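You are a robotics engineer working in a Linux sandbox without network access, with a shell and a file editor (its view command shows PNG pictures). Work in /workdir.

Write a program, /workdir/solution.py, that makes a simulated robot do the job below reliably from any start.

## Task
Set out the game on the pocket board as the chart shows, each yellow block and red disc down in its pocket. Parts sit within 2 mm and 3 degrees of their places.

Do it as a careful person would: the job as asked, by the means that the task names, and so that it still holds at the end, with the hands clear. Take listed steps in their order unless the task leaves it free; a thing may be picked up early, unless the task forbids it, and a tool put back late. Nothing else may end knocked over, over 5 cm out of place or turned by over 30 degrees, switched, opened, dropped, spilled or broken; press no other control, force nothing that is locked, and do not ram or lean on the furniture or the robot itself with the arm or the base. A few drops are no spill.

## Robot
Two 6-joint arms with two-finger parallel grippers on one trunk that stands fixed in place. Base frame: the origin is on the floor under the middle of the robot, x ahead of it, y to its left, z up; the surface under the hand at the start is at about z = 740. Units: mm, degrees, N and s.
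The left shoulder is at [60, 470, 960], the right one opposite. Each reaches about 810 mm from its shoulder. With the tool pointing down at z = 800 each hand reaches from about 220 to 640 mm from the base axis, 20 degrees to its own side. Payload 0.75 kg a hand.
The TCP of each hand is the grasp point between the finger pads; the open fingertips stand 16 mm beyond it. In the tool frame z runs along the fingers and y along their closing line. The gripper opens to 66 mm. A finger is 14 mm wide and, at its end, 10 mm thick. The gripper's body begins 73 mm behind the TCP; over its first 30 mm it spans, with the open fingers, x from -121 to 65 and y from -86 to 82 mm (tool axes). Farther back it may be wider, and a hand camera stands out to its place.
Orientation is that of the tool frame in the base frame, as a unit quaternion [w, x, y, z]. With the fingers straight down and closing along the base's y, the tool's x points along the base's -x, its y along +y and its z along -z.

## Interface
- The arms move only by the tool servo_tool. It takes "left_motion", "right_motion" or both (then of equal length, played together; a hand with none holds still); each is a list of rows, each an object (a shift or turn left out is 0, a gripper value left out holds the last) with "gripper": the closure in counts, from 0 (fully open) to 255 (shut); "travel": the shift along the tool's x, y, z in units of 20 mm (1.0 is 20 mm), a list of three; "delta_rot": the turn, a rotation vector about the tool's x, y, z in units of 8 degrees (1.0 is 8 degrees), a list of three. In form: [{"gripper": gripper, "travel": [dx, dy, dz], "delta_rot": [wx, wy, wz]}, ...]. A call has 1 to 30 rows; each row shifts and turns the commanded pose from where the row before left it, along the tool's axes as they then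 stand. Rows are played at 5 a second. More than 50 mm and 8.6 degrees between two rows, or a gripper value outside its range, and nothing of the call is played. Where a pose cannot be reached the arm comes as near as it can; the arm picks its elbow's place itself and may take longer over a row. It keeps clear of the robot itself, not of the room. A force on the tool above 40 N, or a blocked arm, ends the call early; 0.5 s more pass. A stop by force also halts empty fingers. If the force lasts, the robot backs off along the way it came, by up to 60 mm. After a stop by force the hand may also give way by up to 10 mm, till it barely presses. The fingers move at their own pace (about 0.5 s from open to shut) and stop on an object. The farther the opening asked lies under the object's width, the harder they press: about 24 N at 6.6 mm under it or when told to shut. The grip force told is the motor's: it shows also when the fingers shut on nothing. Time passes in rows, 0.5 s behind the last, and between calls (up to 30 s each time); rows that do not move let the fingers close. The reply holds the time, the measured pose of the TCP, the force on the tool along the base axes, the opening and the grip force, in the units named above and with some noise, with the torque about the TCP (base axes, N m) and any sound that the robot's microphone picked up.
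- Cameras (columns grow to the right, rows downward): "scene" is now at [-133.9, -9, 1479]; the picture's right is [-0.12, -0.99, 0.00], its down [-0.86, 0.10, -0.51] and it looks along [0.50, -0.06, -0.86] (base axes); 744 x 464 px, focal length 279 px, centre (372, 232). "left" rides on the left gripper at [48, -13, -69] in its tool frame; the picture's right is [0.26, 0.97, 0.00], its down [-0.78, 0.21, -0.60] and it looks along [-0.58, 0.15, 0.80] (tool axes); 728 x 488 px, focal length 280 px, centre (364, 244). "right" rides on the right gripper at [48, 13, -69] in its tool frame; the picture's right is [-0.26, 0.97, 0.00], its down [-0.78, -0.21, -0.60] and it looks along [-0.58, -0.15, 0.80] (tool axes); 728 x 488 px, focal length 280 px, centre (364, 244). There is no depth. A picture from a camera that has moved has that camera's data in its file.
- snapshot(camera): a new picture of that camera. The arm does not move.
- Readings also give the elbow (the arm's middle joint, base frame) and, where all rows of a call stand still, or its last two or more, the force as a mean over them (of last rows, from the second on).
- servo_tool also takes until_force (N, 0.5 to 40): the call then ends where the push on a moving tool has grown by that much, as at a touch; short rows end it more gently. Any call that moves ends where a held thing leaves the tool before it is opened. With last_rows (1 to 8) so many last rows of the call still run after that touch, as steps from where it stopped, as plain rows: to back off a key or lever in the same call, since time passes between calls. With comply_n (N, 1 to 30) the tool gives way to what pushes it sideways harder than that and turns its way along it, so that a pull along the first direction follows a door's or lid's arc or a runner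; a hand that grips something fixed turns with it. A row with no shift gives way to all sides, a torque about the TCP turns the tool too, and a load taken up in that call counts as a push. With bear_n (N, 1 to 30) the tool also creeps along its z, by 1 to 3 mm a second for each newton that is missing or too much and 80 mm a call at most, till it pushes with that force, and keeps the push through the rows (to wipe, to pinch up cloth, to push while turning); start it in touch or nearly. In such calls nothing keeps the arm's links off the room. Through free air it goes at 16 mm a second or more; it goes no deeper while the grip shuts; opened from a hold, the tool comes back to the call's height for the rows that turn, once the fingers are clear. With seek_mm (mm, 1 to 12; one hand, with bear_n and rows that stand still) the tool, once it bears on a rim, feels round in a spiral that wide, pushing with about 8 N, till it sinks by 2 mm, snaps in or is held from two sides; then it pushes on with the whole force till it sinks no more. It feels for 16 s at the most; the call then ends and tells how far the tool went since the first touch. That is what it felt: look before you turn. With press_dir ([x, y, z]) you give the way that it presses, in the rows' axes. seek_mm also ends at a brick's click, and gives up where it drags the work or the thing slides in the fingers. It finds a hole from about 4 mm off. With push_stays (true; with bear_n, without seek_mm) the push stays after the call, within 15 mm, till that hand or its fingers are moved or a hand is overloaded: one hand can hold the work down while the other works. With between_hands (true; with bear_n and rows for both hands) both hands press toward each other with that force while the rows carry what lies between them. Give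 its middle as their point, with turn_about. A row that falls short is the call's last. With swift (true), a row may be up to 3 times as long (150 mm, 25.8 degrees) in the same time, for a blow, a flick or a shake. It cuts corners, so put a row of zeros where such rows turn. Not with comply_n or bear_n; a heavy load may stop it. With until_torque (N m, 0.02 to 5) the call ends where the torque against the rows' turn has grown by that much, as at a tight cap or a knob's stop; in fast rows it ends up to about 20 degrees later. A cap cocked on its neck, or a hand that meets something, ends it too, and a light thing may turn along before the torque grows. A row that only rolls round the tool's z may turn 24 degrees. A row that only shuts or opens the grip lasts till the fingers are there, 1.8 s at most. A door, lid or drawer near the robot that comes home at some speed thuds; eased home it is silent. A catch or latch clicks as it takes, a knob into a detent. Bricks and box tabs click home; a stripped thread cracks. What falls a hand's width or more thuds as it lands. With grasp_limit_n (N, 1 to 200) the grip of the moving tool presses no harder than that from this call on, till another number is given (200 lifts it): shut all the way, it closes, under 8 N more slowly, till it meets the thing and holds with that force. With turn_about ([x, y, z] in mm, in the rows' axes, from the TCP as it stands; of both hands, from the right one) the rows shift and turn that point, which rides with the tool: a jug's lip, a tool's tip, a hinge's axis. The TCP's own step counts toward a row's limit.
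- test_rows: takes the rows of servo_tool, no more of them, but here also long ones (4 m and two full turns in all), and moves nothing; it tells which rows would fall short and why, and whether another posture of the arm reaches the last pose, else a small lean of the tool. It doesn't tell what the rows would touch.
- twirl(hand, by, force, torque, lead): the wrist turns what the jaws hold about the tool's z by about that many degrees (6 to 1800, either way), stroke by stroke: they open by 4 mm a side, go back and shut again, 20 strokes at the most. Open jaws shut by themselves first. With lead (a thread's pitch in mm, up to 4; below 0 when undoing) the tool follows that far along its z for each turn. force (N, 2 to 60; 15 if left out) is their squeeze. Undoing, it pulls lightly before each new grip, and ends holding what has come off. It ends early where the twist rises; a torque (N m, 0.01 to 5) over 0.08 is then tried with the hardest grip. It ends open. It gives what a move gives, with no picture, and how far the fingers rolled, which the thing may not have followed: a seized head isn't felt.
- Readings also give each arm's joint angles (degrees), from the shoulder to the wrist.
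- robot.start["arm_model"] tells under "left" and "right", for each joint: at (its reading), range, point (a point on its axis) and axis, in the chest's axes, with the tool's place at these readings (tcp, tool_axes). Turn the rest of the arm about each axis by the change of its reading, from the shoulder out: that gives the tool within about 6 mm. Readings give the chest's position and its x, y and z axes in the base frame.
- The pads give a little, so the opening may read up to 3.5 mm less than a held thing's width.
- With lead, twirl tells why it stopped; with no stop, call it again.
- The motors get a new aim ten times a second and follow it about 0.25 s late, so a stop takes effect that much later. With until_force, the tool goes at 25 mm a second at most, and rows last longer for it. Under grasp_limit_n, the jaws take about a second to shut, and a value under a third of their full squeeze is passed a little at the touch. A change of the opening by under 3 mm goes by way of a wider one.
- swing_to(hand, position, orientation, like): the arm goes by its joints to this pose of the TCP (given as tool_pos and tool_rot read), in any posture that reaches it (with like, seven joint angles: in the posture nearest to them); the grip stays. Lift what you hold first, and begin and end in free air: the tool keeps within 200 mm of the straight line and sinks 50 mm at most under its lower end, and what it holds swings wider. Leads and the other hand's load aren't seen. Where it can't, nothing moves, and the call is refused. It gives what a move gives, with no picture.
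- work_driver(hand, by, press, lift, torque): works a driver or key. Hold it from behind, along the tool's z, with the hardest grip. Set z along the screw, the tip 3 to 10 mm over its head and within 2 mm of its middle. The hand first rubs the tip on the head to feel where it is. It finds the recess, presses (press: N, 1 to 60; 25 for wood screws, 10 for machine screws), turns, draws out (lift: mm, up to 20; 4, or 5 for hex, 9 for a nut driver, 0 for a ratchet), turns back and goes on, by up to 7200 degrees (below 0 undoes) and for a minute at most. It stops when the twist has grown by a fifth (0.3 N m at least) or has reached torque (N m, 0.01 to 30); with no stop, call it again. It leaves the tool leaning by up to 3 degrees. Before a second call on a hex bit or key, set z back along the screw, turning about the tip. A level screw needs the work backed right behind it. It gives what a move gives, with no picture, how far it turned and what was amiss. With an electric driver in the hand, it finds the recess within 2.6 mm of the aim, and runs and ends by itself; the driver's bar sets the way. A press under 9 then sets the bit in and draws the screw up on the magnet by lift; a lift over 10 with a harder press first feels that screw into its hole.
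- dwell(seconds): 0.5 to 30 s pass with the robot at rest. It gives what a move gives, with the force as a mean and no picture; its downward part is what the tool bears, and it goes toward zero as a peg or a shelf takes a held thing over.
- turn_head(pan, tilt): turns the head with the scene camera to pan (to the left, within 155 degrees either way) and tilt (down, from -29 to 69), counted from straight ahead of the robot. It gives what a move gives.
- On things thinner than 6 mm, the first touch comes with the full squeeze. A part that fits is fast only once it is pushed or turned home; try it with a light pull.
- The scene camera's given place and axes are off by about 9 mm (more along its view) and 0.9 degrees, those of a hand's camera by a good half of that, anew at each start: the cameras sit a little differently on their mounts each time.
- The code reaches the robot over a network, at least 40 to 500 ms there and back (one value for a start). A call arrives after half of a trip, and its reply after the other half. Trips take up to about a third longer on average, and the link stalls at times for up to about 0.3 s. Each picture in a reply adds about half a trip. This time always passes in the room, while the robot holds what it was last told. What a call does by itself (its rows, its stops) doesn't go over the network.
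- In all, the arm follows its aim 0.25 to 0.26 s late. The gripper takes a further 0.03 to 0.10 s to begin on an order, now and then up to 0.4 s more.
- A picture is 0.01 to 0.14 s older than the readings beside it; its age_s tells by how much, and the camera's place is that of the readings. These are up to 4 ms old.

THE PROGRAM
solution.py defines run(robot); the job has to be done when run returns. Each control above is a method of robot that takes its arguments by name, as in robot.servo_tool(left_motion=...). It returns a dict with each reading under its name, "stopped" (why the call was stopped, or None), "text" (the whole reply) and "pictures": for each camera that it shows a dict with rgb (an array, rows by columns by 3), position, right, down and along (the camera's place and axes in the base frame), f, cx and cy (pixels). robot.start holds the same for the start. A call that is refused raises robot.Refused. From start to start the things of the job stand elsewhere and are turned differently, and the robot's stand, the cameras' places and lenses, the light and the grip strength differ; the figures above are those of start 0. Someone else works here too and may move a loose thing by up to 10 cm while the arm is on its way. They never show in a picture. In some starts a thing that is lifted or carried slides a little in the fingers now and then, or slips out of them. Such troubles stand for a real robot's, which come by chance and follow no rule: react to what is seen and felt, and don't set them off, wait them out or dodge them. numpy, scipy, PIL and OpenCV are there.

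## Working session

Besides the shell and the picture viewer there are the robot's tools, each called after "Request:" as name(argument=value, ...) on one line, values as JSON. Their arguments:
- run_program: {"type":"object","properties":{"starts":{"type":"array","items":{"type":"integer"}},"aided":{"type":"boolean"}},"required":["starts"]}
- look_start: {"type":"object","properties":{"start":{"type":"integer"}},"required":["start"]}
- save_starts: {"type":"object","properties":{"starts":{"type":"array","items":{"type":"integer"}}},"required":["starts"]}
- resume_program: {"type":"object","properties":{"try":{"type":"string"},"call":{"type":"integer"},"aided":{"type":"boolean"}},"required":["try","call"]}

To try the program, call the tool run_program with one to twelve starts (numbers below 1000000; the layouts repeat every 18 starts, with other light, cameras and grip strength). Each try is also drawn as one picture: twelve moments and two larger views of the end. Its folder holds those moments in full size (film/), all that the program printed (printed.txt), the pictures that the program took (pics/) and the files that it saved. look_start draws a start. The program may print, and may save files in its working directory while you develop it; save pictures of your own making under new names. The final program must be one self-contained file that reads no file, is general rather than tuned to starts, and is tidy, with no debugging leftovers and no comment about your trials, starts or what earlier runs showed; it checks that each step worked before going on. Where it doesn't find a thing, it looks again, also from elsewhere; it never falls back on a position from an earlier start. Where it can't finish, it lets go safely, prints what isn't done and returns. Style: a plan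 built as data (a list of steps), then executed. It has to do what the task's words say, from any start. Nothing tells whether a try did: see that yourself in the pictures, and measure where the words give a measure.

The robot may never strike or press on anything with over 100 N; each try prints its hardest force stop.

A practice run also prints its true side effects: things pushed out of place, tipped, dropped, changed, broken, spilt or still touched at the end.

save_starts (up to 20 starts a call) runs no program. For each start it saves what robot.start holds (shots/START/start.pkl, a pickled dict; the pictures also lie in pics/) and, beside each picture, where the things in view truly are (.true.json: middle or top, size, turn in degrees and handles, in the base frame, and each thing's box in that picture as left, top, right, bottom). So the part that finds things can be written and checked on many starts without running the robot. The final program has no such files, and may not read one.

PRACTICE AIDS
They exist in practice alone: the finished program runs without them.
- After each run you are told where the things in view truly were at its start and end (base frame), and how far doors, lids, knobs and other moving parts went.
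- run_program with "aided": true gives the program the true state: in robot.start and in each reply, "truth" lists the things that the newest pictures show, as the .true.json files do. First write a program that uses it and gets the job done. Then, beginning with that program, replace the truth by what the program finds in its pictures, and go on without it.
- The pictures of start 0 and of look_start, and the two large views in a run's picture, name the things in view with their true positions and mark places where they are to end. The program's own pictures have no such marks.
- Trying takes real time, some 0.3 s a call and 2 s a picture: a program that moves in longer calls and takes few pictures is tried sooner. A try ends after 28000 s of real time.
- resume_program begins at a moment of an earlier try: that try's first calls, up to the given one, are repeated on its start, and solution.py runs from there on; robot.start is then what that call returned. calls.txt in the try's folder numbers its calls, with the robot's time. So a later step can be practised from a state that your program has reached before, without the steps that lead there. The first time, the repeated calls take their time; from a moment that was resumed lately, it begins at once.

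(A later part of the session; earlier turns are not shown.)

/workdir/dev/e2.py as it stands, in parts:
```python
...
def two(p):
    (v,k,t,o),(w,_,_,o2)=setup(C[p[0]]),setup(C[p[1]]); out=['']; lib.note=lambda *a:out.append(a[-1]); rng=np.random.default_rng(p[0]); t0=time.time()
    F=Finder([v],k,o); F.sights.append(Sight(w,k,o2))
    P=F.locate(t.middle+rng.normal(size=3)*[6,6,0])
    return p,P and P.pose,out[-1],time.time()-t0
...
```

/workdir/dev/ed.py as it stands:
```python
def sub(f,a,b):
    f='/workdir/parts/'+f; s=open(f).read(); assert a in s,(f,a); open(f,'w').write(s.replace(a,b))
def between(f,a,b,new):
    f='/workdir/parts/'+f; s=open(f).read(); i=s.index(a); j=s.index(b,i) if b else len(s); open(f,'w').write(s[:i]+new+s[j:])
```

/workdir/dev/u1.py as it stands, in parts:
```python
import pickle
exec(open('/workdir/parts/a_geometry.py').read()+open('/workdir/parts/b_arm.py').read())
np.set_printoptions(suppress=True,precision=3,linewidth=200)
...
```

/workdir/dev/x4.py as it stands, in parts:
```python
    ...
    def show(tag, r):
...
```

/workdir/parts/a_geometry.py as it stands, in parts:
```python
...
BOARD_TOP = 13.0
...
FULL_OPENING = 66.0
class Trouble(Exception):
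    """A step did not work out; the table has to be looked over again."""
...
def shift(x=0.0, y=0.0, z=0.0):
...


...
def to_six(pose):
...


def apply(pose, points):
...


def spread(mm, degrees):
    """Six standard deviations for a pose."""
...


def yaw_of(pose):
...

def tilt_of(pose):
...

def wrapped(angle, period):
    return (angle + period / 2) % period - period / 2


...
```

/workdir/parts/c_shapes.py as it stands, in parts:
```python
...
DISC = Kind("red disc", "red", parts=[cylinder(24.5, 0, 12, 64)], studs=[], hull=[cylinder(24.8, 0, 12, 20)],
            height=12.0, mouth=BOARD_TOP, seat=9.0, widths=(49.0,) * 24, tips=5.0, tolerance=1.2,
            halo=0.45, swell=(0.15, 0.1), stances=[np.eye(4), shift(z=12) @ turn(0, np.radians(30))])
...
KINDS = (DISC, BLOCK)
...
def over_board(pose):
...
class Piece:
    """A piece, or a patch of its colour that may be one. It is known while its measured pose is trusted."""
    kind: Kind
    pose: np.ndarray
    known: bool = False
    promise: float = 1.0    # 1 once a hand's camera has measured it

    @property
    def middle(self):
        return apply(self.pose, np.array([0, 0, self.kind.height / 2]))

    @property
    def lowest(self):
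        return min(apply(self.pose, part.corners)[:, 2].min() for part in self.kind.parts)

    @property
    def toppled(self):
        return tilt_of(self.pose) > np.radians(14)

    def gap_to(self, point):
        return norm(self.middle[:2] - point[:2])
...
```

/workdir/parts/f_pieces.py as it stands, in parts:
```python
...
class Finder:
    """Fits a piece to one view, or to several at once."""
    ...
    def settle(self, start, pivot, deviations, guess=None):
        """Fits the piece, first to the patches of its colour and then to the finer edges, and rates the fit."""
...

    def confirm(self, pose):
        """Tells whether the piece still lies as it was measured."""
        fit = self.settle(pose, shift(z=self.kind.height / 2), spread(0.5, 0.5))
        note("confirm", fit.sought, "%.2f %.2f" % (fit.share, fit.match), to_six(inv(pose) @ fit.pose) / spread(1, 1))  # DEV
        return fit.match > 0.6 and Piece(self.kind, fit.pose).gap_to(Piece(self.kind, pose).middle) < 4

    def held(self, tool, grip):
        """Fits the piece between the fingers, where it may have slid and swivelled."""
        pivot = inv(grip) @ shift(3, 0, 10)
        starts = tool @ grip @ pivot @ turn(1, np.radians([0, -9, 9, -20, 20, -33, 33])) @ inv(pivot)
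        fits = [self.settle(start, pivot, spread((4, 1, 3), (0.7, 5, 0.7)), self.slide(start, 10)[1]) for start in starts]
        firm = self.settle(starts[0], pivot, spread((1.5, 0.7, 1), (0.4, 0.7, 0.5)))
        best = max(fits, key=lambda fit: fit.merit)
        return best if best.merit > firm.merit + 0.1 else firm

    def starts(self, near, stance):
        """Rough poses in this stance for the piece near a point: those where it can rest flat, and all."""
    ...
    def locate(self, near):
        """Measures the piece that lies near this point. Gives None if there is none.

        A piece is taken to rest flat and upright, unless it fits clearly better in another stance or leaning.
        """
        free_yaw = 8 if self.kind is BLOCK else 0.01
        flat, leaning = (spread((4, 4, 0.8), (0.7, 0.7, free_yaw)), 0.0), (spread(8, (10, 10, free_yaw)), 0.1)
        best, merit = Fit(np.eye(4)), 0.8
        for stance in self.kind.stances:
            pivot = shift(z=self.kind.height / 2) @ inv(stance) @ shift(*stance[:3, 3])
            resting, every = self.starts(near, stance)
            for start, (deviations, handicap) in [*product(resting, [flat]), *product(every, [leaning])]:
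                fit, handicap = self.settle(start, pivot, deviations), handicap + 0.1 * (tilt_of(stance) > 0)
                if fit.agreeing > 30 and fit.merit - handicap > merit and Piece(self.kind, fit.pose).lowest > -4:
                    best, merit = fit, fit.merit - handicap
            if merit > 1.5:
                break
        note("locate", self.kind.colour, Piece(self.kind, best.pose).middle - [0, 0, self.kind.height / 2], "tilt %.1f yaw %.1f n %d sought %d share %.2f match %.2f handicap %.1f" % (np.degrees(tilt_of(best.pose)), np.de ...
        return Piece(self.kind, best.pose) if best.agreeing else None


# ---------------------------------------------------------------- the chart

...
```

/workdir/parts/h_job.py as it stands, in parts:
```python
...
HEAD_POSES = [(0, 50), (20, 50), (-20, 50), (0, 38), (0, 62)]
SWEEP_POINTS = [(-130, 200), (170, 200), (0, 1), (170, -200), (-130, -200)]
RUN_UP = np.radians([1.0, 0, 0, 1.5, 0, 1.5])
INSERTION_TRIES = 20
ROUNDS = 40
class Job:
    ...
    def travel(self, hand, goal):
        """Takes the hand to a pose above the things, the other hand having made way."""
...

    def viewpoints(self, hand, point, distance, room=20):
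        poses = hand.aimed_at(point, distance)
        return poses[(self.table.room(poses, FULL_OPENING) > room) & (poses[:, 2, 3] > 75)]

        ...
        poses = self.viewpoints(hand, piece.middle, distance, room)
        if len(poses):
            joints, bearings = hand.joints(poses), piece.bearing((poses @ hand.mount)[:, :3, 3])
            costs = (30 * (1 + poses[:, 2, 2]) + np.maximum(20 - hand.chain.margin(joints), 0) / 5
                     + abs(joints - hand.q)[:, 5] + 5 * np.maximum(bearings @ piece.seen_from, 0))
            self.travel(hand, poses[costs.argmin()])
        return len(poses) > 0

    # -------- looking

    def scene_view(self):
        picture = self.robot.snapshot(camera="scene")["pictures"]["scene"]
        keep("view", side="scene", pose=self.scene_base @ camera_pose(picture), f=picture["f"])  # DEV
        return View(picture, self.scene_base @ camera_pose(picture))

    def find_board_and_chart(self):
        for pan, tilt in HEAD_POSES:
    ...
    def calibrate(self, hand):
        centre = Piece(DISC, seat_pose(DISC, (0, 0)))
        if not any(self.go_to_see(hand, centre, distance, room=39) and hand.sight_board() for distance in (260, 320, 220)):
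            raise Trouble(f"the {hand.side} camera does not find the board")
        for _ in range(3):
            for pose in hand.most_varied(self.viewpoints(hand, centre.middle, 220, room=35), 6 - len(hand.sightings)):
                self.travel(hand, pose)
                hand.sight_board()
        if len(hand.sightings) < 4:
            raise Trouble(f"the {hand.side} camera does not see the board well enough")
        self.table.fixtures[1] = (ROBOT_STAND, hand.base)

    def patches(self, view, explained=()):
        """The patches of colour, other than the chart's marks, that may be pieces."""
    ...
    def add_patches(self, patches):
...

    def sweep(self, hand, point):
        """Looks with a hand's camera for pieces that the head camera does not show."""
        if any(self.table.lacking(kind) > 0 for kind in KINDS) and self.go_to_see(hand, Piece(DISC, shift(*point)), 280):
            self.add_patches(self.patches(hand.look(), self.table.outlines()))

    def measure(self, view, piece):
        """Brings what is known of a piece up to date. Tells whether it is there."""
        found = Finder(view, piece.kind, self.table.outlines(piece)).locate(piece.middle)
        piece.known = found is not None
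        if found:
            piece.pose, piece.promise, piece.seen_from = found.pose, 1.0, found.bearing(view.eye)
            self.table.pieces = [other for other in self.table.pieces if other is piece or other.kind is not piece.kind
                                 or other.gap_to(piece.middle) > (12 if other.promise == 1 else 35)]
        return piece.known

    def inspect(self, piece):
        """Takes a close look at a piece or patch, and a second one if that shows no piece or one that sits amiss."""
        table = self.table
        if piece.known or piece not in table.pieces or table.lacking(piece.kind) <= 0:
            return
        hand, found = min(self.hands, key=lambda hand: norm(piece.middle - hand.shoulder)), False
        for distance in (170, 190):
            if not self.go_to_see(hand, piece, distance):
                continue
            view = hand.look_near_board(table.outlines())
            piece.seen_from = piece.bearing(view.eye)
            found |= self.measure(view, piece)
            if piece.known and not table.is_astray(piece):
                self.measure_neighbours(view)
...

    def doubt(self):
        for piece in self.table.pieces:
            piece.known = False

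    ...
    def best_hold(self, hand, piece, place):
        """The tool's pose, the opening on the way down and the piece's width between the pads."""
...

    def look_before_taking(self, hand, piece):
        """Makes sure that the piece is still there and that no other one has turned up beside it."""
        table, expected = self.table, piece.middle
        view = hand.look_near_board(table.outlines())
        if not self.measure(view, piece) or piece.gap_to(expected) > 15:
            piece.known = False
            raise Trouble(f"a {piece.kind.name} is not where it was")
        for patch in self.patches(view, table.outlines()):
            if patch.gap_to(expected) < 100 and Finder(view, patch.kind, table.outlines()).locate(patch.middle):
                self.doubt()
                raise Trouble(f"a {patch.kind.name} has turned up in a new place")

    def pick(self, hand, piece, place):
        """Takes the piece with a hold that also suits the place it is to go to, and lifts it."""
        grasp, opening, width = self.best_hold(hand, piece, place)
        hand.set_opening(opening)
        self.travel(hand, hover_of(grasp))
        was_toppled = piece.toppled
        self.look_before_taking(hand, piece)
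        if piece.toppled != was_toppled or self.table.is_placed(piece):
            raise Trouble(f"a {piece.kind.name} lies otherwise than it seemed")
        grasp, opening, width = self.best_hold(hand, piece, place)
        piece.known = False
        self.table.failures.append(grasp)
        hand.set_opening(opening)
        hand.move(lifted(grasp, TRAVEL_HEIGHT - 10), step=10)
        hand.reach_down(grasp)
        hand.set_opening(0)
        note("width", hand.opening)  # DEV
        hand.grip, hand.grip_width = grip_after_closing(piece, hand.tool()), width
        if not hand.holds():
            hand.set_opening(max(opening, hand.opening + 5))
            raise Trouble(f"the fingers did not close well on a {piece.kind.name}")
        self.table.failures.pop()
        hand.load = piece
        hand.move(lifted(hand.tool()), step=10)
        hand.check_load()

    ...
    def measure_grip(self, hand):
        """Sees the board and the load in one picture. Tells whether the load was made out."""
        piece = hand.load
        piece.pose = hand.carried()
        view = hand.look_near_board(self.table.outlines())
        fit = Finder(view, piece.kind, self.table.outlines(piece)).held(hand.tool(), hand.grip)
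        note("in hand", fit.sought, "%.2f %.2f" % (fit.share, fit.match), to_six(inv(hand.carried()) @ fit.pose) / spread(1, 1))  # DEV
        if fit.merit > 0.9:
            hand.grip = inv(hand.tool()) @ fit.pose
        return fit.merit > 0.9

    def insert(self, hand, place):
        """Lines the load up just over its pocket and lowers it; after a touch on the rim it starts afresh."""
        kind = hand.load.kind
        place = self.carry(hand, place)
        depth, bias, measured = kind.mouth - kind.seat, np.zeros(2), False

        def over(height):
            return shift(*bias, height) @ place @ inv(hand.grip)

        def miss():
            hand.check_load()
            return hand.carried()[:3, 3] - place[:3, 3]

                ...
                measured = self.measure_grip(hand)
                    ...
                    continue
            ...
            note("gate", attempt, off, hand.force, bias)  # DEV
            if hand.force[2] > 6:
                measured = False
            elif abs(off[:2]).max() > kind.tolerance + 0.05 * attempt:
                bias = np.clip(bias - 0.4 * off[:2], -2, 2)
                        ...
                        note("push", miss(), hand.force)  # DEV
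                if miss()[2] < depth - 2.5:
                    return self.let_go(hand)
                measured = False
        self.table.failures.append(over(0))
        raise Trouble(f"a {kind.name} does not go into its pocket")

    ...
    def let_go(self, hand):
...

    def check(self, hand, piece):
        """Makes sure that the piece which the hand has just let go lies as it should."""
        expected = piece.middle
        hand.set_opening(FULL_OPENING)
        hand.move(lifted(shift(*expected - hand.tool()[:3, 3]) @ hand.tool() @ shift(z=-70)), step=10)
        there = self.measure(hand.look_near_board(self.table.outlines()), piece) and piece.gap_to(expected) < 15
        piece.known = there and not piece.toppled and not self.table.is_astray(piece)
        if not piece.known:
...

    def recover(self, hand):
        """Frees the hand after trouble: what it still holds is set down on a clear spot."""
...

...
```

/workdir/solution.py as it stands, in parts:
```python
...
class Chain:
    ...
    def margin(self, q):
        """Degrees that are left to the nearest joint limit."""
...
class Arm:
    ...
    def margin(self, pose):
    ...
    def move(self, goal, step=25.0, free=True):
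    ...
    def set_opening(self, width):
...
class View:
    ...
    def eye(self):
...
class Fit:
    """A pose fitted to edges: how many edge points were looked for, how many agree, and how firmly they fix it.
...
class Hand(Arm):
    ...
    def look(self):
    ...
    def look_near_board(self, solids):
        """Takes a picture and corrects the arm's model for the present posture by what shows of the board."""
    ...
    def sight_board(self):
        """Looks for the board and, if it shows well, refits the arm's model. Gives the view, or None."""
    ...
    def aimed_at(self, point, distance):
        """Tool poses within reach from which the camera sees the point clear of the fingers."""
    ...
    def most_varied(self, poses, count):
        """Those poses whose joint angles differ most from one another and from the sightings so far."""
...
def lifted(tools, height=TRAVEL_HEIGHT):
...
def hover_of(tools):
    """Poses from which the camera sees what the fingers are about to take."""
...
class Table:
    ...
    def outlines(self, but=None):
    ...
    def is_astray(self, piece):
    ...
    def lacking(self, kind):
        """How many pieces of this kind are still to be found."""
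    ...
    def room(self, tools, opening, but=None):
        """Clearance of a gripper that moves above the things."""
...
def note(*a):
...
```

```bash
cd /workdir/dev; python3 - <<'E'
from ed import *
between('f_pieces.py','    def confirm','    def held','''    def confirm(self, pose):
        """Gives the refined pose of a piece that still lies as it was measured, else None."""
        middle = shift(z=self.kind.height / 2)
        fit = self.settle(pose, middle, spread(0.5, 0.3))
        note("confirm", fit.sought, "%.2f %.2f" % (fit.share, fit.match), to_six(inv(pose) @ fit.pose) / spread(1, 1))  # DEV
        return fit.pose if fit.match > 0.6 and norm(((fit.pose - pose) @ middle)[:3, 3]) < 4 else None

''')
between('f_pieces.py','        best, merit = Fit(np.eye(4)), 0.8','# ---------------------------------------------------------------- the chart','''        best, merit = None, 0.9
        for stance in self.kind.stances:
            pivot = shift(z=self.kind.height / 2) @ inv(stance) @ shift(*stance[:3, 3])
            resting, every = self.starts(near, stance)
            for start, (deviations, handicap) in [*product(resting, [flat]), *product(every, [leaning])]:
                fit, handicap = self.settle(start, pivot, deviations), handicap + 0.1 * (tilt_of(stance) > 0)
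                if fit.agreeing > 30 and fit.merit - handicap > merit and Piece(self.kind, fit.pose).supported:
                    best, merit = fit, fit.merit - handicap
            if merit > 1.45:
                break
        note("locate", self.kind.colour, *([near, "none"] if best is None else [Piece(self.kind, best.pose).middle - [0, 0, self.kind.height / 2], "tilt %.1f yaw %.1f n %d sought %d share %.2f match %.2f handicap %.2f" % (np.degrees(tilt_of(best.pose)), np.degrees(yaw_of(best.pose)), len(self.sights), best.sought, best.share, best.match, best.merit - merit)]))  # DEV
        return best


''')
sub('f_pieces.py','"""Measures the piece that lies near this point. Gives None if there is none.','"""Fits the piece that lies near this point. Gives None if there is none.')
sub('f_pieces.py','(spread(8, (10, 10, free_yaw)), 0.1)','(spread(8, (10, 10, free_yaw)), 0.08)')
between('c_shapes.py','    @property\n    def lowest','    @property\n    def toppled','''    @property
    def supported(self):
        lowest = min(apply(self.pose, part.corners)[:, 2].min() for part in self.kind.parts)
        return -4 < lowest < (30 if over_board(self.pose) else 10)

''')
sub('a_geometry.py','def wrapped(','''def unit(vectors):
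    return vectors / norm(vectors, axis=-1, keepdims=True)


def wrapped(''')
between('h_job.py','    def viewpoints','    # -------- looking','''    def viewpoints(self, hand, point, distances, room):
        poses = np.concatenate([hand.aimed_at(point, distance) for distance in distances])
        return poses[(self.table.room(poses, FULL_OPENING) > room) & (poses[:, 2, 3] > 70)]

    def go_to_see(self, hand, point, distances, views=(), room=20):
        """Takes the hand to where it sees the point aslant, and otherwise than these views. Tells whether it can."""
        poses = self.viewpoints(hand, point, distances, room)
        if len(poses):
            joints, rays = hand.joints(poses), (poses @ hand.mount)[:, :3, 3] - point
            costs = (((np.degrees(np.arccos(unit(rays)[:, 2])) - 35) / 12) ** 2 + norm(rays, axis=1) / 25
                     + np.maximum(20 - hand.chain.margin(joints), 0) / 5 + 0.5 * abs(joints - hand.q)[:, 5]
                     + sum(25 * np.maximum(unit(rays) @ unit(view.eye - point) - 0.68, 0) for view in views))
            hand.set_opening(FULL_OPENING)
            self.travel(hand, poses[costs.argmin()])
        return len(poses) > 0

''')
between('h_job.py','        centre = Piece(DISC, seat_pose','        if len(hand.sightings) < 4:\n            raise','''        centre = np.array([0, 0, BOARD_TOP])
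        if not any(self.go_to_see(hand, centre, [distance], room=39) and hand.sight_board() for distance in (260, 320, 220)):
            raise Trouble(f"the {hand.side} camera does not find the board")
        for _ in range(3):
            for pose in hand.most_varied(self.viewpoints(hand, centre, [220], room=35), 6 - len(hand.sightings)):
                self.travel(hand, pose)
                hand.sight_board()
''')
between('h_job.py','    def sweep(','    def doubt(','''    def sweep(self, hand, point):
        """Looks with a hand's camera for pieces that the head camera does not show."""
        if any(self.table.lacking(kind) > 0 for kind in KINDS) and self.go_to_see(hand, np.array([*point, 0]), [280]):
            self.add_patches(self.patches(hand.look(), self.table.outlines()))

    def measure(self, hand, piece):
        """Measures a piece from two sides, and from more while it is unclear or amiss. Forgets it if it is not there."""
        table, views, fit = self.table, [], None
        while len(views) < (4 if fit else 3) and self.go_to_see(hand, piece.middle, CLOSE_DISTANCES, views):
            views.append(hand.look_near_board(table.outlines()))
            fit = Finder(views, piece.kind, table.outlines(piece)).locate(piece.middle) if len(views) > 1 else None
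            if fit:
                piece.pose, piece.promise = fit.pose, 1.0
                if fit.merit > 1.55 and not table.is_astray(piece) and not piece.toppled:
                    break
        piece.known = fit is not None
        if fit:
            table.pieces = [other for other in table.pieces if other is piece or other.kind is not piece.kind
                            or other.gap_to(piece.middle) > (12 if other.promise == 1 else 35)]
        else:
            table.pieces.remove(piece)

    def inspect(self, piece):
        """Measures a piece or patch with the nearer hand, unless enough of its kind are known."""
        if not piece.known and piece in self.table.pieces and self.table.lacking(piece.kind) > 0:
            self.measure(min(self.hands, key=lambda hand: norm(piece.middle - hand.shoulder)), piece)

''')
between('h_job.py','    def look_before_taking','        hand.move(lifted(grasp, TRAVEL','''    def look_before_taking(self, hand, piece):
        """Makes sure that the piece is still there and that no other one has turned up beside it. Gives its pose."""
        table = self.table
        view = hand.look_near_board(table.outlines())
        pose = Finder([view], piece.kind, table.outlines(piece)).confirm(piece.pose)
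        if pose is None:
            raise Trouble(f"a {piece.kind.name} is not where it was")
        for patch in self.patches(view, table.outlines()):
            fit = patch.gap_to(piece.middle) < 100 and Finder([view], patch.kind, table.outlines()).locate(patch.middle)
            if fit:
                table.pieces.append(Piece(patch.kind, fit.pose))
                self.doubt()
                raise Trouble(f"a {patch.kind.name} has turned up in a new place")
        return pose

    def pick(self, hand, piece, place):
        """Takes the piece with a hold that also suits the place it is to go to, and lifts it."""
        grasp, opening, width = self.best_hold(hand, piece, place)
        piece.known = False
        self.table.failures.append(grasp)
        hand.set_opening(opening)
        self.travel(hand, hover_of(grasp))
        pose = self.look_before_taking(hand, piece)
        grasp, piece.pose = shift(*Piece(piece.kind, pose).middle - piece.middle) @ grasp, pose
''')
between('h_job.py','    def check(','    def recover(','''    def check(self, hand, piece):
        """Makes sure that the piece which the hand has just let go lies as it should."""
        self.measure(hand, piece)
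        if not piece.known or piece.toppled or self.table.is_astray(piece):
            raise Trouble(f"a {piece.kind.name} does not lie as it should yet")

''')
sub('h_job.py','RUN_UP =','CLOSE_DISTANCES = (175, 205, 240)\nRUN_UP =')
sub('h_job.py','(0, 1), (170','(0, 0), (170')
sub('h_job.py','INSERTION_TRIES = 20','INSERTION_TRIES, RIM_TOUCHES = 20, 4')
sub('h_job.py','Finder(view, piece.kind, self.table.outlines(piece)).held','Finder([view], piece.kind, self.table.outlines(piece)).held')
sub('h_job.py','depth, bias, measured = kind.mouth - kind.seat, np.zeros(2), False','depth, bias, measured, touches = kind.mouth - kind.seat, np.zeros(2), False, 0')
sub('h_job.py','''            if hand.force[2] > 6:
                measured = False
''','''            if hand.force[2] > 6:
                measured, touches = False, touches + 1
''')
sub('h_job.py','''                if miss()[2] < depth - 2.5:
                    return self.let_go(hand)
                measured = False
''','''                if miss()[2] < 1.6:
                    return self.let_go(hand)
                measured, touches = False, touches + 1
            if touches == RIM_TOUCHES:
                break
''')
E
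sed -i 's/P=F.locate(t.middle+rng.normal(size=3)\*\[6,6,0\])/P=F.locate(t.middle+rng.normal(size=3)*[6,6,0])/' e2.py
cd ..; dev/build.sh; python3 -m pyflakes solution.py 2>/dev/null | head; cd dev; python3 w4.py | cut -c1-150; sed -n '/def pick/,/def cost_of/p' ../parts/h_job.py
```

```text
1661 solution.py
0 9 9 r0.0R r1.5R r2.2L r0.1L y0.0R y1.3R y0.3L y0.0R y0.0R 4.4s
1 9 9 r0.0R r0.0R r2.5L r0.2L y0.0R y1.4L y0.4L y0.0R y1.1R 4.8s
2 9 9 r0.0R r0.0R r3.0R r0.1L y0.0R y1.4L y0.4L y0.0R y0.0R 3.8s
3 9 9 r0.0R r0.0R r5.7R r2.0L y0.0R y0.1R y0.0R y0.0R y0.0R 3.6s
4 9 9 r0.0R r0.0R r0.0R r0.5L y8.9R y38.9LR y5.8L y0.0R y12.0L 3.3s
5 9 9 r0.0R r1.3R r1.3L r0.0L y5.9R y1.3L y0.0L y0.1R y0.8L 3.4s
6 9 9 r25.4R r0.0R r0.8L r0.0L y4.2R y1.3L y0.0L y0.0R y0.0L 3.5s
7 9 9 r1.3R r0.0R r1.3L r0.0L y1.3R y6.0L y0.0L y0.0R y0.8L 3.5s
8 9 9 r7.0L r0.0R r0.0R r0.0L y0.0R y2.9L y0.0L y0.0R y2.5R 3.6s
9 9 9 r0.0R r0.0R r2.3L r0.1L y0.0R y0.0R y0.3L y0.0R y0.0R 4.6s
10 9 9 r2.4R r0.0R r0.0R r0.0L y0.0R y1.0L y0.0L y6.3L y0.6L 3.4s
11 9 9 r2.1R r0.0R r7.2R r0.5L y1.4R y6.5R y5.9L y0.0R y8.9L 2.7s
12 9 9 r1.0R r0.0R r2.7L r0.0L y0.0R y4.5L y0.9L y0.0R y2.7L 2.9s
13 9 9 r12.8R r0.0R r1.8R r0.0L y0.9R y8.8L y0.0L y0.0R y0.0R 2.8s
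14 9 9 r0.0R r0.0R r0.0R r10.9L y0.0R y2.0R y8.8R y0.0R y6.5R 2.7s
15 9 9 r0.0L r0.0R r1.3R r0.0L y1.5R y3.5L y0.0L y0.0R y0.7R 2.9s
16 9 9 r0.0R r0.0R r4.8R r0.4L y0.0R y8.1R y5.6L y0.0R y9.1L 2.8s
17 9 9 r0.0R r0.0R r1.3L r0.0L y4.5R y1.3L y0.0L y0.0R y0.8L 3.1s
    def pick(self, hand, piece, place):
        """Takes the piece with a hold that also suits the place it is to go to, and lifts it."""
        grasp, opening, width = self.best_hold(hand, piece, place)
        piece.known = False
        self.table.failures.append(grasp)
        hand.set_opening(opening)
        self.travel(hand, hover_of(grasp))
        pose = self.look_before_taking(hand, piece)
        grasp, piece.pose = shift(*Piece(piece.kind, pose).middle - piece.middle) @ grasp, pose
        hand.move(lifted(grasp, TRAVEL_HEIGHT - 10), step=10)
        hand.reach_down(grasp)
        hand.set_opening(0)
        note("width", hand.opening)  # DEV
        hand.grip, hand.grip_width = grip_after_closing(piece, hand.tool()), width
        if not hand.holds():
            hand.set_opening(max(opening, hand.opening + 5))
            raise Trouble(f"the fingers did not close well on a {piece.kind.name}")
        self.table.failures.pop()
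        hand.load = piece
        hand.move(lifted(hand.tool()), step=10)
        hand.check_load()

    def cost_of_putting(self, hand, places):
```

```bash
cd /workdir; ls; ls parts dev runs; wc -l parts/*.py; cat dev/build.sh
```

```text
dev
parts
pics
runs
shots
show.py
solution.py
start0
dev:
build.sh
cal6.pkl
cases.pkl
devlog.py
e2.pkl
e2.py
ed.py
eh.py
ev.pkl
ev.py
kin0.py
layouts.pkl
lib.py
mkset.py
mont.py
old
ortho.py
plot.py
probe_lib.py
s2.py
sh.py
t1.py
t10.py
t2.py
t3.py
t4.py
t5.py
t6.py
t7.py
t8.py
t9.py
u1.py
u2.py
u3.py
u4.py
u5.py
u6.py
u7.py
v0.py
w1.py
w2.py
w3.py
w4.py
w5.py
w6.py
x1.py
x2.py
x3.py
x4.py
y1.py
y10.py
y2.py
y3.py
y4.py
y5.py
y6.py
y7.py
y8.py
y9.py
z1.py
z2.py
z3.py
zoom.py

parts:
a_geometry.py
b_arm.py
c_shapes.py
d_view.py
e_calib.py
f_pieces.py
g_table.py
h_job.py

runs:
002_start10
003_start0
004_start0
005_start6
006_start10
006_start5
006_start6
007_start0
008_start0
009_start0
010_start0
011_start0
013_start0
014_start0
015_start0
016_start0
017_start0
018_start1
018_start4
018_start5
018_start6
   92 parts/a_geometry.py
  171 parts/b_arm.py
  181 parts/c_shapes.py
  195 parts/d_view.py
  114 parts/e_calib.py
  200 parts/f_pieces.py
  279 parts/g_table.py
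  372 parts/h_job.py
 1604 total
#!/bin/bash
# usage: build.sh [final | extra.py]
cd /workdir
if [ "$1" = final ]; then cat parts/[a-y]_*.py | grep -v '# DEV$' > solution.py
else cat parts/[a-y]_*.py $1 dev/devlog.py > solution.py; fi
python3 -m py_compile solution.py && wc -l solution.py
rm -rf __pycache__
```

```bash
cd /workdir; cat parts/a_geometry.py parts/b_arm.py parts/c_shapes.py
```

```text
"""Sets out the game on the pocket board as the chart shows.

Everything is reckoned in the board's frame: the origin lies on the table under the board's middle, x points
away from the robot, z up. Lengths are in mm, angles in radians unless a name or a call says degrees.
"""
from dataclasses import dataclass, field, replace
from functools import cached_property
from itertools import product

import cv2
import numpy as np
from numpy.linalg import inv, norm
from scipy.ndimage import maximum_filter
from scipy.optimize import least_squares, linear_sum_assignment
from scipy.spatial import ConvexHull
from scipy.spatial.transform import Rotation

TABLE_HEIGHT = 740.0
PITCH = 62.0
BOARD_HALF = 104.0
BOARD_TOP = 13.0
CELLS = list(product((-1, 0, 1), repeat=2))
ROWS = {-1: "near", 0: "middle", 1: "far"}
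COLUMNS = {-1: "right", 0: "middle", 1: "left"}
FULL_OPENING = 66.0


class Trouble(Exception):
    """A step did not work out; the table has to be looked over again."""


# ---------------------------------------------------------------- poses

def turn(axis, angle):
    """Poses that turn about axis 0, 1 or 2; angle may be an array."""
    angle = np.asarray(angle, float)
    out = np.tile(np.eye(4), angle.shape + (1, 1))
    i, j = (axis + 1) % 3, (axis + 2) % 3
    out[..., i, i] = out[..., j, j] = np.cos(angle)
    out[..., j, i] = np.sin(angle)
    out[..., i, j] = -np.sin(angle)
    return out


def shift(x=0.0, y=0.0, z=0.0):
    out = np.eye(4)
    out[:3, 3] = x, y, z
    return out


def to_pose(six):
    """Pose from a shift and a rotation vector."""
    out = shift(*six[:3])
    out[:3, :3] = cv2.Rodrigues(np.asarray(six[3:6], float))[0]
    return out


def to_six(pose):
    return np.concatenate([pose[..., :3, 3], Rotation.from_matrix(pose[..., :3, :3]).as_rotvec()], -1)


def apply(pose, points):
    return points @ np.swapaxes(pose[..., :3, :3], -1, -2) + (pose[..., None, :3, 3] if pose.ndim > 2 else pose[:3, 3])


def spread(mm, degrees):
    """Six standard deviations for a pose."""
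    return np.concatenate([np.broadcast_to(mm, 3), np.radians(np.broadcast_to(degrees, 3))])


def yaw_of(pose):
    return np.arctan2(pose[1, 0] - pose[0, 1], pose[0, 0] + pose[1, 1])


def tilt_of(pose):
    return np.arccos(np.clip(pose[..., 2, 2], -1, 1))


def unit(vectors):
    return vectors / norm(vectors, axis=-1, keepdims=True)


def wrapped(angle, period):
    return (angle + period / 2) % period - period / 2


def camera_pose(picture):
    """The camera's pose in the base frame, as the robot gives it."""
    out = shift(*picture["position"])
    out[:3, :3] = Rotation.from_matrix(np.stack([picture[k] for k in ("right", "down", "along")], 1)).as_matrix()
    return out


# ---------------------------------------------------------------- arms

class Chain:
    """Kinematics of an arm: waist, shoulder, elbow, forearm roll, wrist pitch, wrist roll."""

    JOINTS = [0, 1, 3, 4, 5, 6]

    def __init__(self, start, side):
        model = start["arm_model"][side]
        shoulder, elbow, wrist = np.array(model["point"])[[1, 3, 5]]
        self.side = side
        self.shoulder = shoulder + np.round(start["chest position"])
        self.upper, self.fore, self.hand = norm(elbow - shoulder), norm(wrist - elbow), norm(model["tcp"] - wrist)
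        self.kink = np.arccos((elbow - shoulder)[2] / self.upper) - np.radians(model["at"][1])
        mirror = np.sign(model["axis"][0][2])
        self.signs = np.array([mirror, 1, 1, mirror, 1, mirror])
        self.low, self.high = np.radians(model["range"])[self.JOINTS].T
        self.low[2] = self.kink + np.radians(14)
        self.low[3], self.high[3], self.low[4] = np.radians([-85, 85, 7])

    def forward(self, q):
        q = np.moveaxis(q, -1, 0)
        return (shift(*self.shoulder) @ turn(2, q[0]) @ turn(1, q[1] + self.kink) @ shift(z=self.upper)
                @ turn(1, q[2] - self.kink) @ shift(z=self.fore)
                @ turn(2, q[3]) @ turn(1, q[4]) @ turn(2, q[5]) @ shift(z=self.hand))

    def inverse(self, pose):
        x, y, z = np.moveaxis(pose[..., :3, 3] - self.hand * pose[..., :3, 2] - self.shoulder, -1, 0)
        a, b = self.upper, self.fore
        waist = np.arctan2(y, x)
        bend = np.arccos(np.clip((x * x + y * y + z * z - a * a - b * b) / (2 * a * b), -1, 1))
        upper = np.arctan2(np.hypot(x, y), z) - np.arctan2(b * np.sin(bend), a + b * np.cos(bend))
        m = turn(1, -upper - bend) @ turn(2, -waist) @ pose
        return np.stack([waist, upper - self.kink, bend + self.kink, np.arctan2(m[..., 1, 2], m[..., 0, 2]),
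                         np.arccos(np.clip(m[..., 2, 2], -1, 1)), np.arctan2(m[..., 2, 1], -m[..., 2, 0])], -1)

    def margin(self, q):
        """Degrees that are left to the nearest joint limit."""
        return np.degrees(np.minimum(q - self.low, self.high - q).min(-1))

    def radius(self, q):
        return self.upper * np.sin(q[1] + self.kink) + self.fore * np.sin(q[1] + q[2])

    def measured(self, reply):
        """Joint angles that agree best with both the joint readings and the tool's pose reading."""
        q = np.radians(reply[self.side + "_joint angles"])[self.JOINTS] * self.signs
        read = shift(*reply[self.side + "_tool_pos"])
        read[:3, :3] = Rotation.from_quat(np.roll(reply[self.side + "_tool_rot"], -1)).as_matrix()
        errors = to_six(inv(read) @ self.forward(q + 1e-4 * np.eye(7, 6))) / spread(0.08, 0.045)
        slopes = np.vstack([(errors[:6] - errors[6]).T / 1e-4, np.eye(6) / np.radians(0.04)])
        return q - np.linalg.lstsq(slopes, np.r_[errors[6], np.zeros(6)], rcond=None)[0]


class Arm:
    """One arm, driven in the board's frame.

    The joints sag, and they stick until the command leads them by some tenths of a degree. That lead is added to
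    every command, and what is left over after a free move is learnt.
    """

    SAG = np.radians([[0, -0.6, 0.3, 0, -0.365, 0], [0, -1.95, 1.9, 0, -1.03, 0]])
    FRICTION = np.radians([[0.17, 0.75, 0.35, 0.2, 0.22, 0.3], [0.3, 0.9, 0, 0, 0, 0]])

    def __init__(self, robot, side):
        self.robot, self.side = robot, side
        self.chain = Chain(robot.start, side)
        self.read(robot.start)
        self.aim = self.q.copy()
        self.drift = np.zeros(6)
        self.closure = 0
        self.base = shift(z=-TABLE_HEIGHT)
        self.offsets = np.zeros(6)
        self.local = np.eye(4)

    def read(self, reply):
        self.q = self.chain.measured(reply)
        self.readings = reply[self.side + "_joint angles"]
        self.opening = reply[self.side + "_gripper_width"]
        self.force = np.array(reply[self.side + "_force"])
        return reply

    def tool(self, q=None):
        return self.local @ self.base @ self.chain.forward((self.q if q is None else q) + self.offsets)

    def joints(self, pose):
        return self.chain.inverse(inv(self.local @ self.base) @ pose) - self.offsets

    def margin(self, pose):
        return self.chain.margin(self.joints(pose))

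    def lead(self, q, way):
        terms = np.array([1, self.chain.radius(q) / 500 - 1])
        return terms @ self.SAG + self.drift + way * np.maximum(terms @ self.FRICTION, 0.5 * self.FRICTION[0])

    def play(self, aims):
        """Sends the command through these joint angles."""
        rows = []
        for aim in aims:
            step = to_six(inv(self.chain.forward(self.aim)) @ self.chain.forward(aim))
            count = int(max(norm(step[:3]) / 40, np.degrees(norm(step[3:])) / 7.5)) + 1
            poses = self.chain.forward(np.linspace(self.aim, aim, count + 1))
            for step in to_six(inv(poses[:-1]) @ poses[1:]):
                rows.append({"gripper": self.closure, "travel": (step[:3] / 20).tolist(),
                             "delta_rot": (np.degrees(step[3:]) / 8).tolist()})
            self.aim = aim
        for first in range(0, len(rows), 30):
            reply = self.read(self.robot.servo_tool(**{self.side + "_motion": rows[first:first + 30]}))
            if reply["stopped"]:
                self.aim, self.drift = self.q.copy(), np.zeros(6)
                raise Trouble(f"the {self.side} arm was stopped: {reply['stopped']}")

    def follow(self, path, free=True):
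        """Takes the joints through these angles. A joint that is to stay where it is keeps its command."""
        aims, last, way, run = [], self.q, np.zeros(6), np.zeros(6)
        for q in path:
            step = np.where(abs(q - last) > np.radians(0.05), q - last, 0)
            run = np.where(step * way < 0, 0, run) + abs(step)
            way, last = np.where(step != 0, np.sign(step), way), last + step
            aims.append(np.where(way != 0, last + self.lead(q, way), self.aim))
        self.play(aims + aims[-1:])
        MOVES.append((self.side, free, self.aim, self.q, way, run, self.drift.copy(), path[-1]))  # DEV
        if free:
            lead = self.aim - self.q
            beyond = lead - np.clip(lead, self.lead(self.q, -1), self.lead(self.q, 1))
            self.drift += 0.5 * np.where(run > np.radians(0.4), lead - self.lead(self.q, way), beyond)
            if abs(self.drift).max() > np.radians(3):
                raise Trouble(f"the {self.side} arm does not follow its command")

    def line(self, start, goal, step):
        """Joint angles that take the tool along a straight line, easing in and out."""
        first, last = self.joints(start), self.joints(goal)
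        count = int(max(norm(goal[:3, 3] - start[:3, 3]) / step, np.degrees(abs(last - first).max()) / 5.5) * 1.25) + 2
        share = np.linspace(0, 1, count + 1)[1:, None]
        share = 0.5 * share + 0.25 * (1 - np.cos(np.pi * share))
        plain = first + share * (last - first)
        poses = self.tool(plain)
        poses[:, :3, 3] = start[:3, 3] + share * (goal[:3, 3] - start[:3, 3])
        path = self.joints(poses)
        usable = (self.chain.margin(path) > 0) & (abs(path - plain).max(1) < 1)
        return np.where(usable[:, None], path, plain)

    def move(self, goal, step=25.0, free=True):
        if self.margin(goal) < -3:
            raise Trouble(f"the {self.side} arm cannot reach a pose")
        self.follow(self.line(self.tool(), goal, step), free)

    def nudge(self, by):
        """Shifts the command alone, for small steps and for pushing against something."""
        end = self.aim + self.joints(shift(*by) @ self.tool()) - self.q
        self.play(np.linspace(self.aim, end, 4)[1:])

    def relax(self):
        """Takes the command back to where the arm stands, so that it pushes no more."""
        end = self.q + np.clip(self.aim - self.q, self.lead(self.q, -0.4), self.lead(self.q, 0.4))
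        self.play(np.linspace(self.aim, end, 4)[1:])

    def reset_command(self):
        """Rows only shift the robot's command, and a stop shifts it unseen. This sets it to a known pose again."""
        aim = self.q + self.lead(self.q, 0) - self.drift
        pose = self.chain.forward(aim)
        self.read(self.robot.swing_to(hand=self.side, position=pose[:3, 3].tolist(), like=list(self.readings),
                                      orientation=np.roll(Rotation.from_matrix(pose[:3, :3]).as_quat(), 1).tolist()))
        self.aim, self.drift = aim, np.zeros(6)

    def set_opening(self, width):
        closure = int(round(255 * np.clip(1 - width / FULL_OPENING, 0, 1)))
        if closure != self.closure:
            self.closure = closure
            self.play([self.aim] * 4)


# ---------------------------------------------------------------- shapes

class Solid:
    """A convex body."""

    def __init__(self, corners):
        self.corners = np.asarray(corners, float)
        self.planes = np.unique(ConvexHull(self.corners).equations.round(5), axis=0)

    def cuts(self, eye, points, grow=0.0, beyond=False):
        """Whether the solid lies on the way from the eye to each point (with beyond: anywhere on that ray)."""
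        outside = self.planes[:, :3] @ eye + self.planes[:, 3] - grow
        rate = (points - eye) @ self.planes[:, :3].T
        at = -outside / np.where(rate == 0, 1e-9, rate)
        enter = np.where(rate < 0, at, 0).max(1)
        leave = np.where(rate >= 0, at, np.inf).min(1)
        return enter < np.minimum(leave, np.inf if beyond else 1)

    def distance(self, points):
        return (points @ self.planes[:, :3].T + self.planes[:, 3]).max(-1)


class Prism(Solid):
    """An upright prism, with points along its edges and the two faces that meet at each."""

    def __init__(self, outline, bottom, top):
        outline = np.asarray(outline, float)
        super().__init__([(x, y, z) for z in (bottom, top) for x, y in outline])
        up, samples = np.array([0, 0, 1.0]), []
        ring = np.c_[outline, np.zeros(len(outline))]
        sides = np.cross(np.roll(ring, -1, 0) - ring, up)
        sides /= norm(sides, axis=1)[:, None]
        for k, (a, b) in enumerate(zip(ring, np.roll(ring, -1, 0))):
            for start, end, faces in ((a + top * up, b + top * up, (sides[k], up)),
                                      (a + bottom * up, b + bottom * up, (sides[k], -up)),
                                      (a + bottom * up, a + top * up, (sides[k], sides[k - 1]))):
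                count = int(norm(end - start) / 1.2) + 1
                samples += [(start + (end - start) * (i + 0.5) / count, (end - start) / norm(end - start), *faces)
                            for i in range(count)]
        self.points, self.tangents, self.first, self.second = np.swapaxes(np.array(samples), 0, 1)


class Studs(Solid):
    """The hull of a brick's studs. Its edges show only where they touch the top of a stud."""

    def __init__(self, rows, columns, bottom):
        half, up, samples = 4 * np.array([rows, columns]) - 1.6, np.array([0, 0, 1.0]), []
        super().__init__(list(product((-half[0], half[0]), (-half[1], half[1]), (bottom, bottom + 1.7))))
        for axis, side in product((0, 1), (-1, 1)):
            along, out = np.eye(3)[axis], side * np.eye(3)[1 - axis]
            samples += [((stud + aside) * along + half[1 - axis] * out + (bottom + 1.7) * up, along, out, up)
                        for stud in np.arange(2.4 - half[axis], half[axis], 8) for aside in (-0.4, 0, 0.4)]
        self.points, self.tangents, self.first, self.second = np.swapaxes(np.array(samples), 0, 1)


def box(half_x, half_y, bottom, top):
    return Prism([(half_x, half_y), (-half_x, half_y), (-half_x, -half_y), (half_x, -half_y)], bottom, top)


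def cylinder(radius, bottom, top, sides):
    angles = np.arange(sides) * 2 * np.pi / sides
    return Prism(radius * np.c_[np.cos(angles), np.sin(angles)], bottom, top)


@dataclass(eq=False)
class Kind:
    """A sort of piece. Its origin is the middle of its underside."""
    name: str
    colour: str
    parts: list
    studs: list
    hull: list
    height: float
    mouth: float    # height of its pocket's rim
    seat: float     # height of its pocket's floor
    widths: tuple   # its width between the fingers, for each of the evenly spaced headings it can be held at
    tips: float     # height of the fingertips over its underside when it is held
    tolerance: float  # how far off its pocket's middle it may be before it is lowered
    halo: float     # up to what share of its colour the things next to it reflect
    swell: tuple    # by how many pixels its outline looks too large, and the deviation of that
    stances: list   # the poses in which it can rest on a level surface


DISC = Kind("red disc", "red", parts=[cylinder(24.5, 0, 12, 64)], studs=[], hull=[cylinder(24.8, 0, 12, 20)],
            height=12.0, mouth=BOARD_TOP, seat=9.0, widths=(49.0,) * 24, tips=5.0, tolerance=1.2,
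            halo=0.45, swell=(0.15, 0.1), stances=[np.eye(4), shift(z=12) @ turn(0, np.radians(30))])
BLOCK = Kind("yellow block", "yellow", parts=[box(15.9, 15.9, 0, 9.6), box(15.9, 7.9, 9.6, 38.4)],
             studs=[box(14.4, 14.4, 9.6, 11.3), Studs(4, 2, 38.4)],
             hull=[box(15.9, 15.9, 0, 11.3), box(15.9, 7.9, 0, 40.1)],
             height=38.4, mouth=9.0, seat=4.0, widths=(15.8, 31.8) * 2, tips=15.5, tolerance=0.75,
             halo=0.2, swell=(-0.1, 0.1), stances=[np.eye(4), shift(0, 19, 15.9) @ turn(0, np.pi / 2) @ turn(2, np.pi / 2),
                                         shift(0, 19, 17.9) @ turn(0, np.radians(105.5)), shift(z=40.1) @ turn(0, np.pi)])
KINDS = (DISC, BLOCK)
UNKNOWN_SHAPE = cylinder(30, 0, 42, 12)
BOARD_SHAPE = box(BOARD_HALF, BOARD_HALF, 0, BOARD_TOP)
BOARD_CORE = box(BOARD_HALF, BOARD_HALF, 0, BOARD_TOP - 1.5)
ROBOT_STAND = Solid(list(product((-400, 192), (-700, 700), (0, 833))))


def seat_pose(kind, cell):
    return shift(PITCH * cell[0], PITCH * cell[1], kind.seat)


def over_board(pose):
    return abs(pose[:2, 3]).max() < BOARD_HALF


@dataclass(eq=False)
class Piece:
    """A piece, or a patch of its colour that may be one. It is known while its measured pose is trusted."""
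    kind: Kind
    pose: np.ndarray
    known: bool = False
    promise: float = 1.0    # 1 once a hand's camera has measured it

    @property
    def middle(self):
        return apply(self.pose, np.array([0, 0, self.kind.height / 2]))

    @property
    def supported(self):
        lowest = min(apply(self.pose, part.corners)[:, 2].min() for part in self.kind.parts)
        return -4 < lowest < (30 if over_board(self.pose) else 10)

    @property
    def toppled(self):
        return tilt_of(self.pose) > np.radians(14)

    def gap_to(self, point):
        return norm(self.middle[:2] - point[:2])

    def solids(self):
        return [(solid, self.pose) for solid in self.kind.parts + self.kind.studs]

    def hull(self):
        return [(solid, self.pose) for solid in (self.kind.hull if self.promise == 1 else [UNKNOWN_SHAPE])]

    def sits_in(self, cell):
        off = inv(seat_pose(self.kind, cell)) @ self.pose
        square = self.kind is DISC or abs(wrapped(yaw_of(off), np.pi / 2)) < np.radians(3)
        return square and norm(off[:2, 3]) < 2 and abs(off[2, 3]) < 2 and tilt_of(off) < np.radians(3.5)


FINGER_SECTIONS = np.array([(0, -0.8, 8.8, 1.8), (30, -11.7, 14.7, 15.2), (48, -18.3, 22.0, 30.0), (70, -26.0, 27.0, 42.0)])


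def finger_solids(side):
    """A finger in tool axes, with its pad at y = 0, from sections (height over the tip, x from, x to, thickness)."""
    rings = [[(x, side * y, 16 - h) for x in (back, front) for y in (-0.25 + 0.06 * h, thick)]
             for h, back, front, thick in FINGER_SECTIONS]
    return [Solid(a + b) for a, b in zip(rings, rings[1:])]


FINGERS = {side: finger_solids(side) for side in (-1, 1)}


def fingers_at(tool, opening):
    return [(solid, tool @ shift(y=side * opening / 2)) for side in FINGERS for solid in FINGERS[side]]


def finger_points():
    """Points round the left finger, whose tip is blunter than it looks."""
    points = []
    for h in (0, 6, 12, 20, 28, 38, 48):
        back, front, thick = (np.interp(h, FINGER_SECTIONS[:, 0], FINGER_SECTIONS[:, k]) for k in (1, 2, 3))
        points += product(np.linspace(min(back, -3), max(front, 11), 3), (0, max(thick, 10)), [16 - h])
    return np.array(points)


FINGER_POINTS = finger_points()
BODY_POINTS = np.array([*product((48, 66), (-38, -13, 13, 38), (-68, -100)),
                        *product((-35, 0, 35), np.linspace(-86, 86, 9), [-68]),
                        *product((-60, -90, -121), (-30, 0, 30), [-73]),
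                        *product((-50, 50), (-50, 0, 50), (-130, -190))], float)


def gripper_points(tools, openings):
    """Points of the fingers and of the gripper's body, for many tool poses at once."""
    left = FINGER_POINTS + np.multiply.outer(openings, [0, 0.5, 0])[..., None, :]
    return apply(tools, np.concatenate([left, left * [1, -1, 1]], -2)), apply(tools, BODY_POINTS)
```

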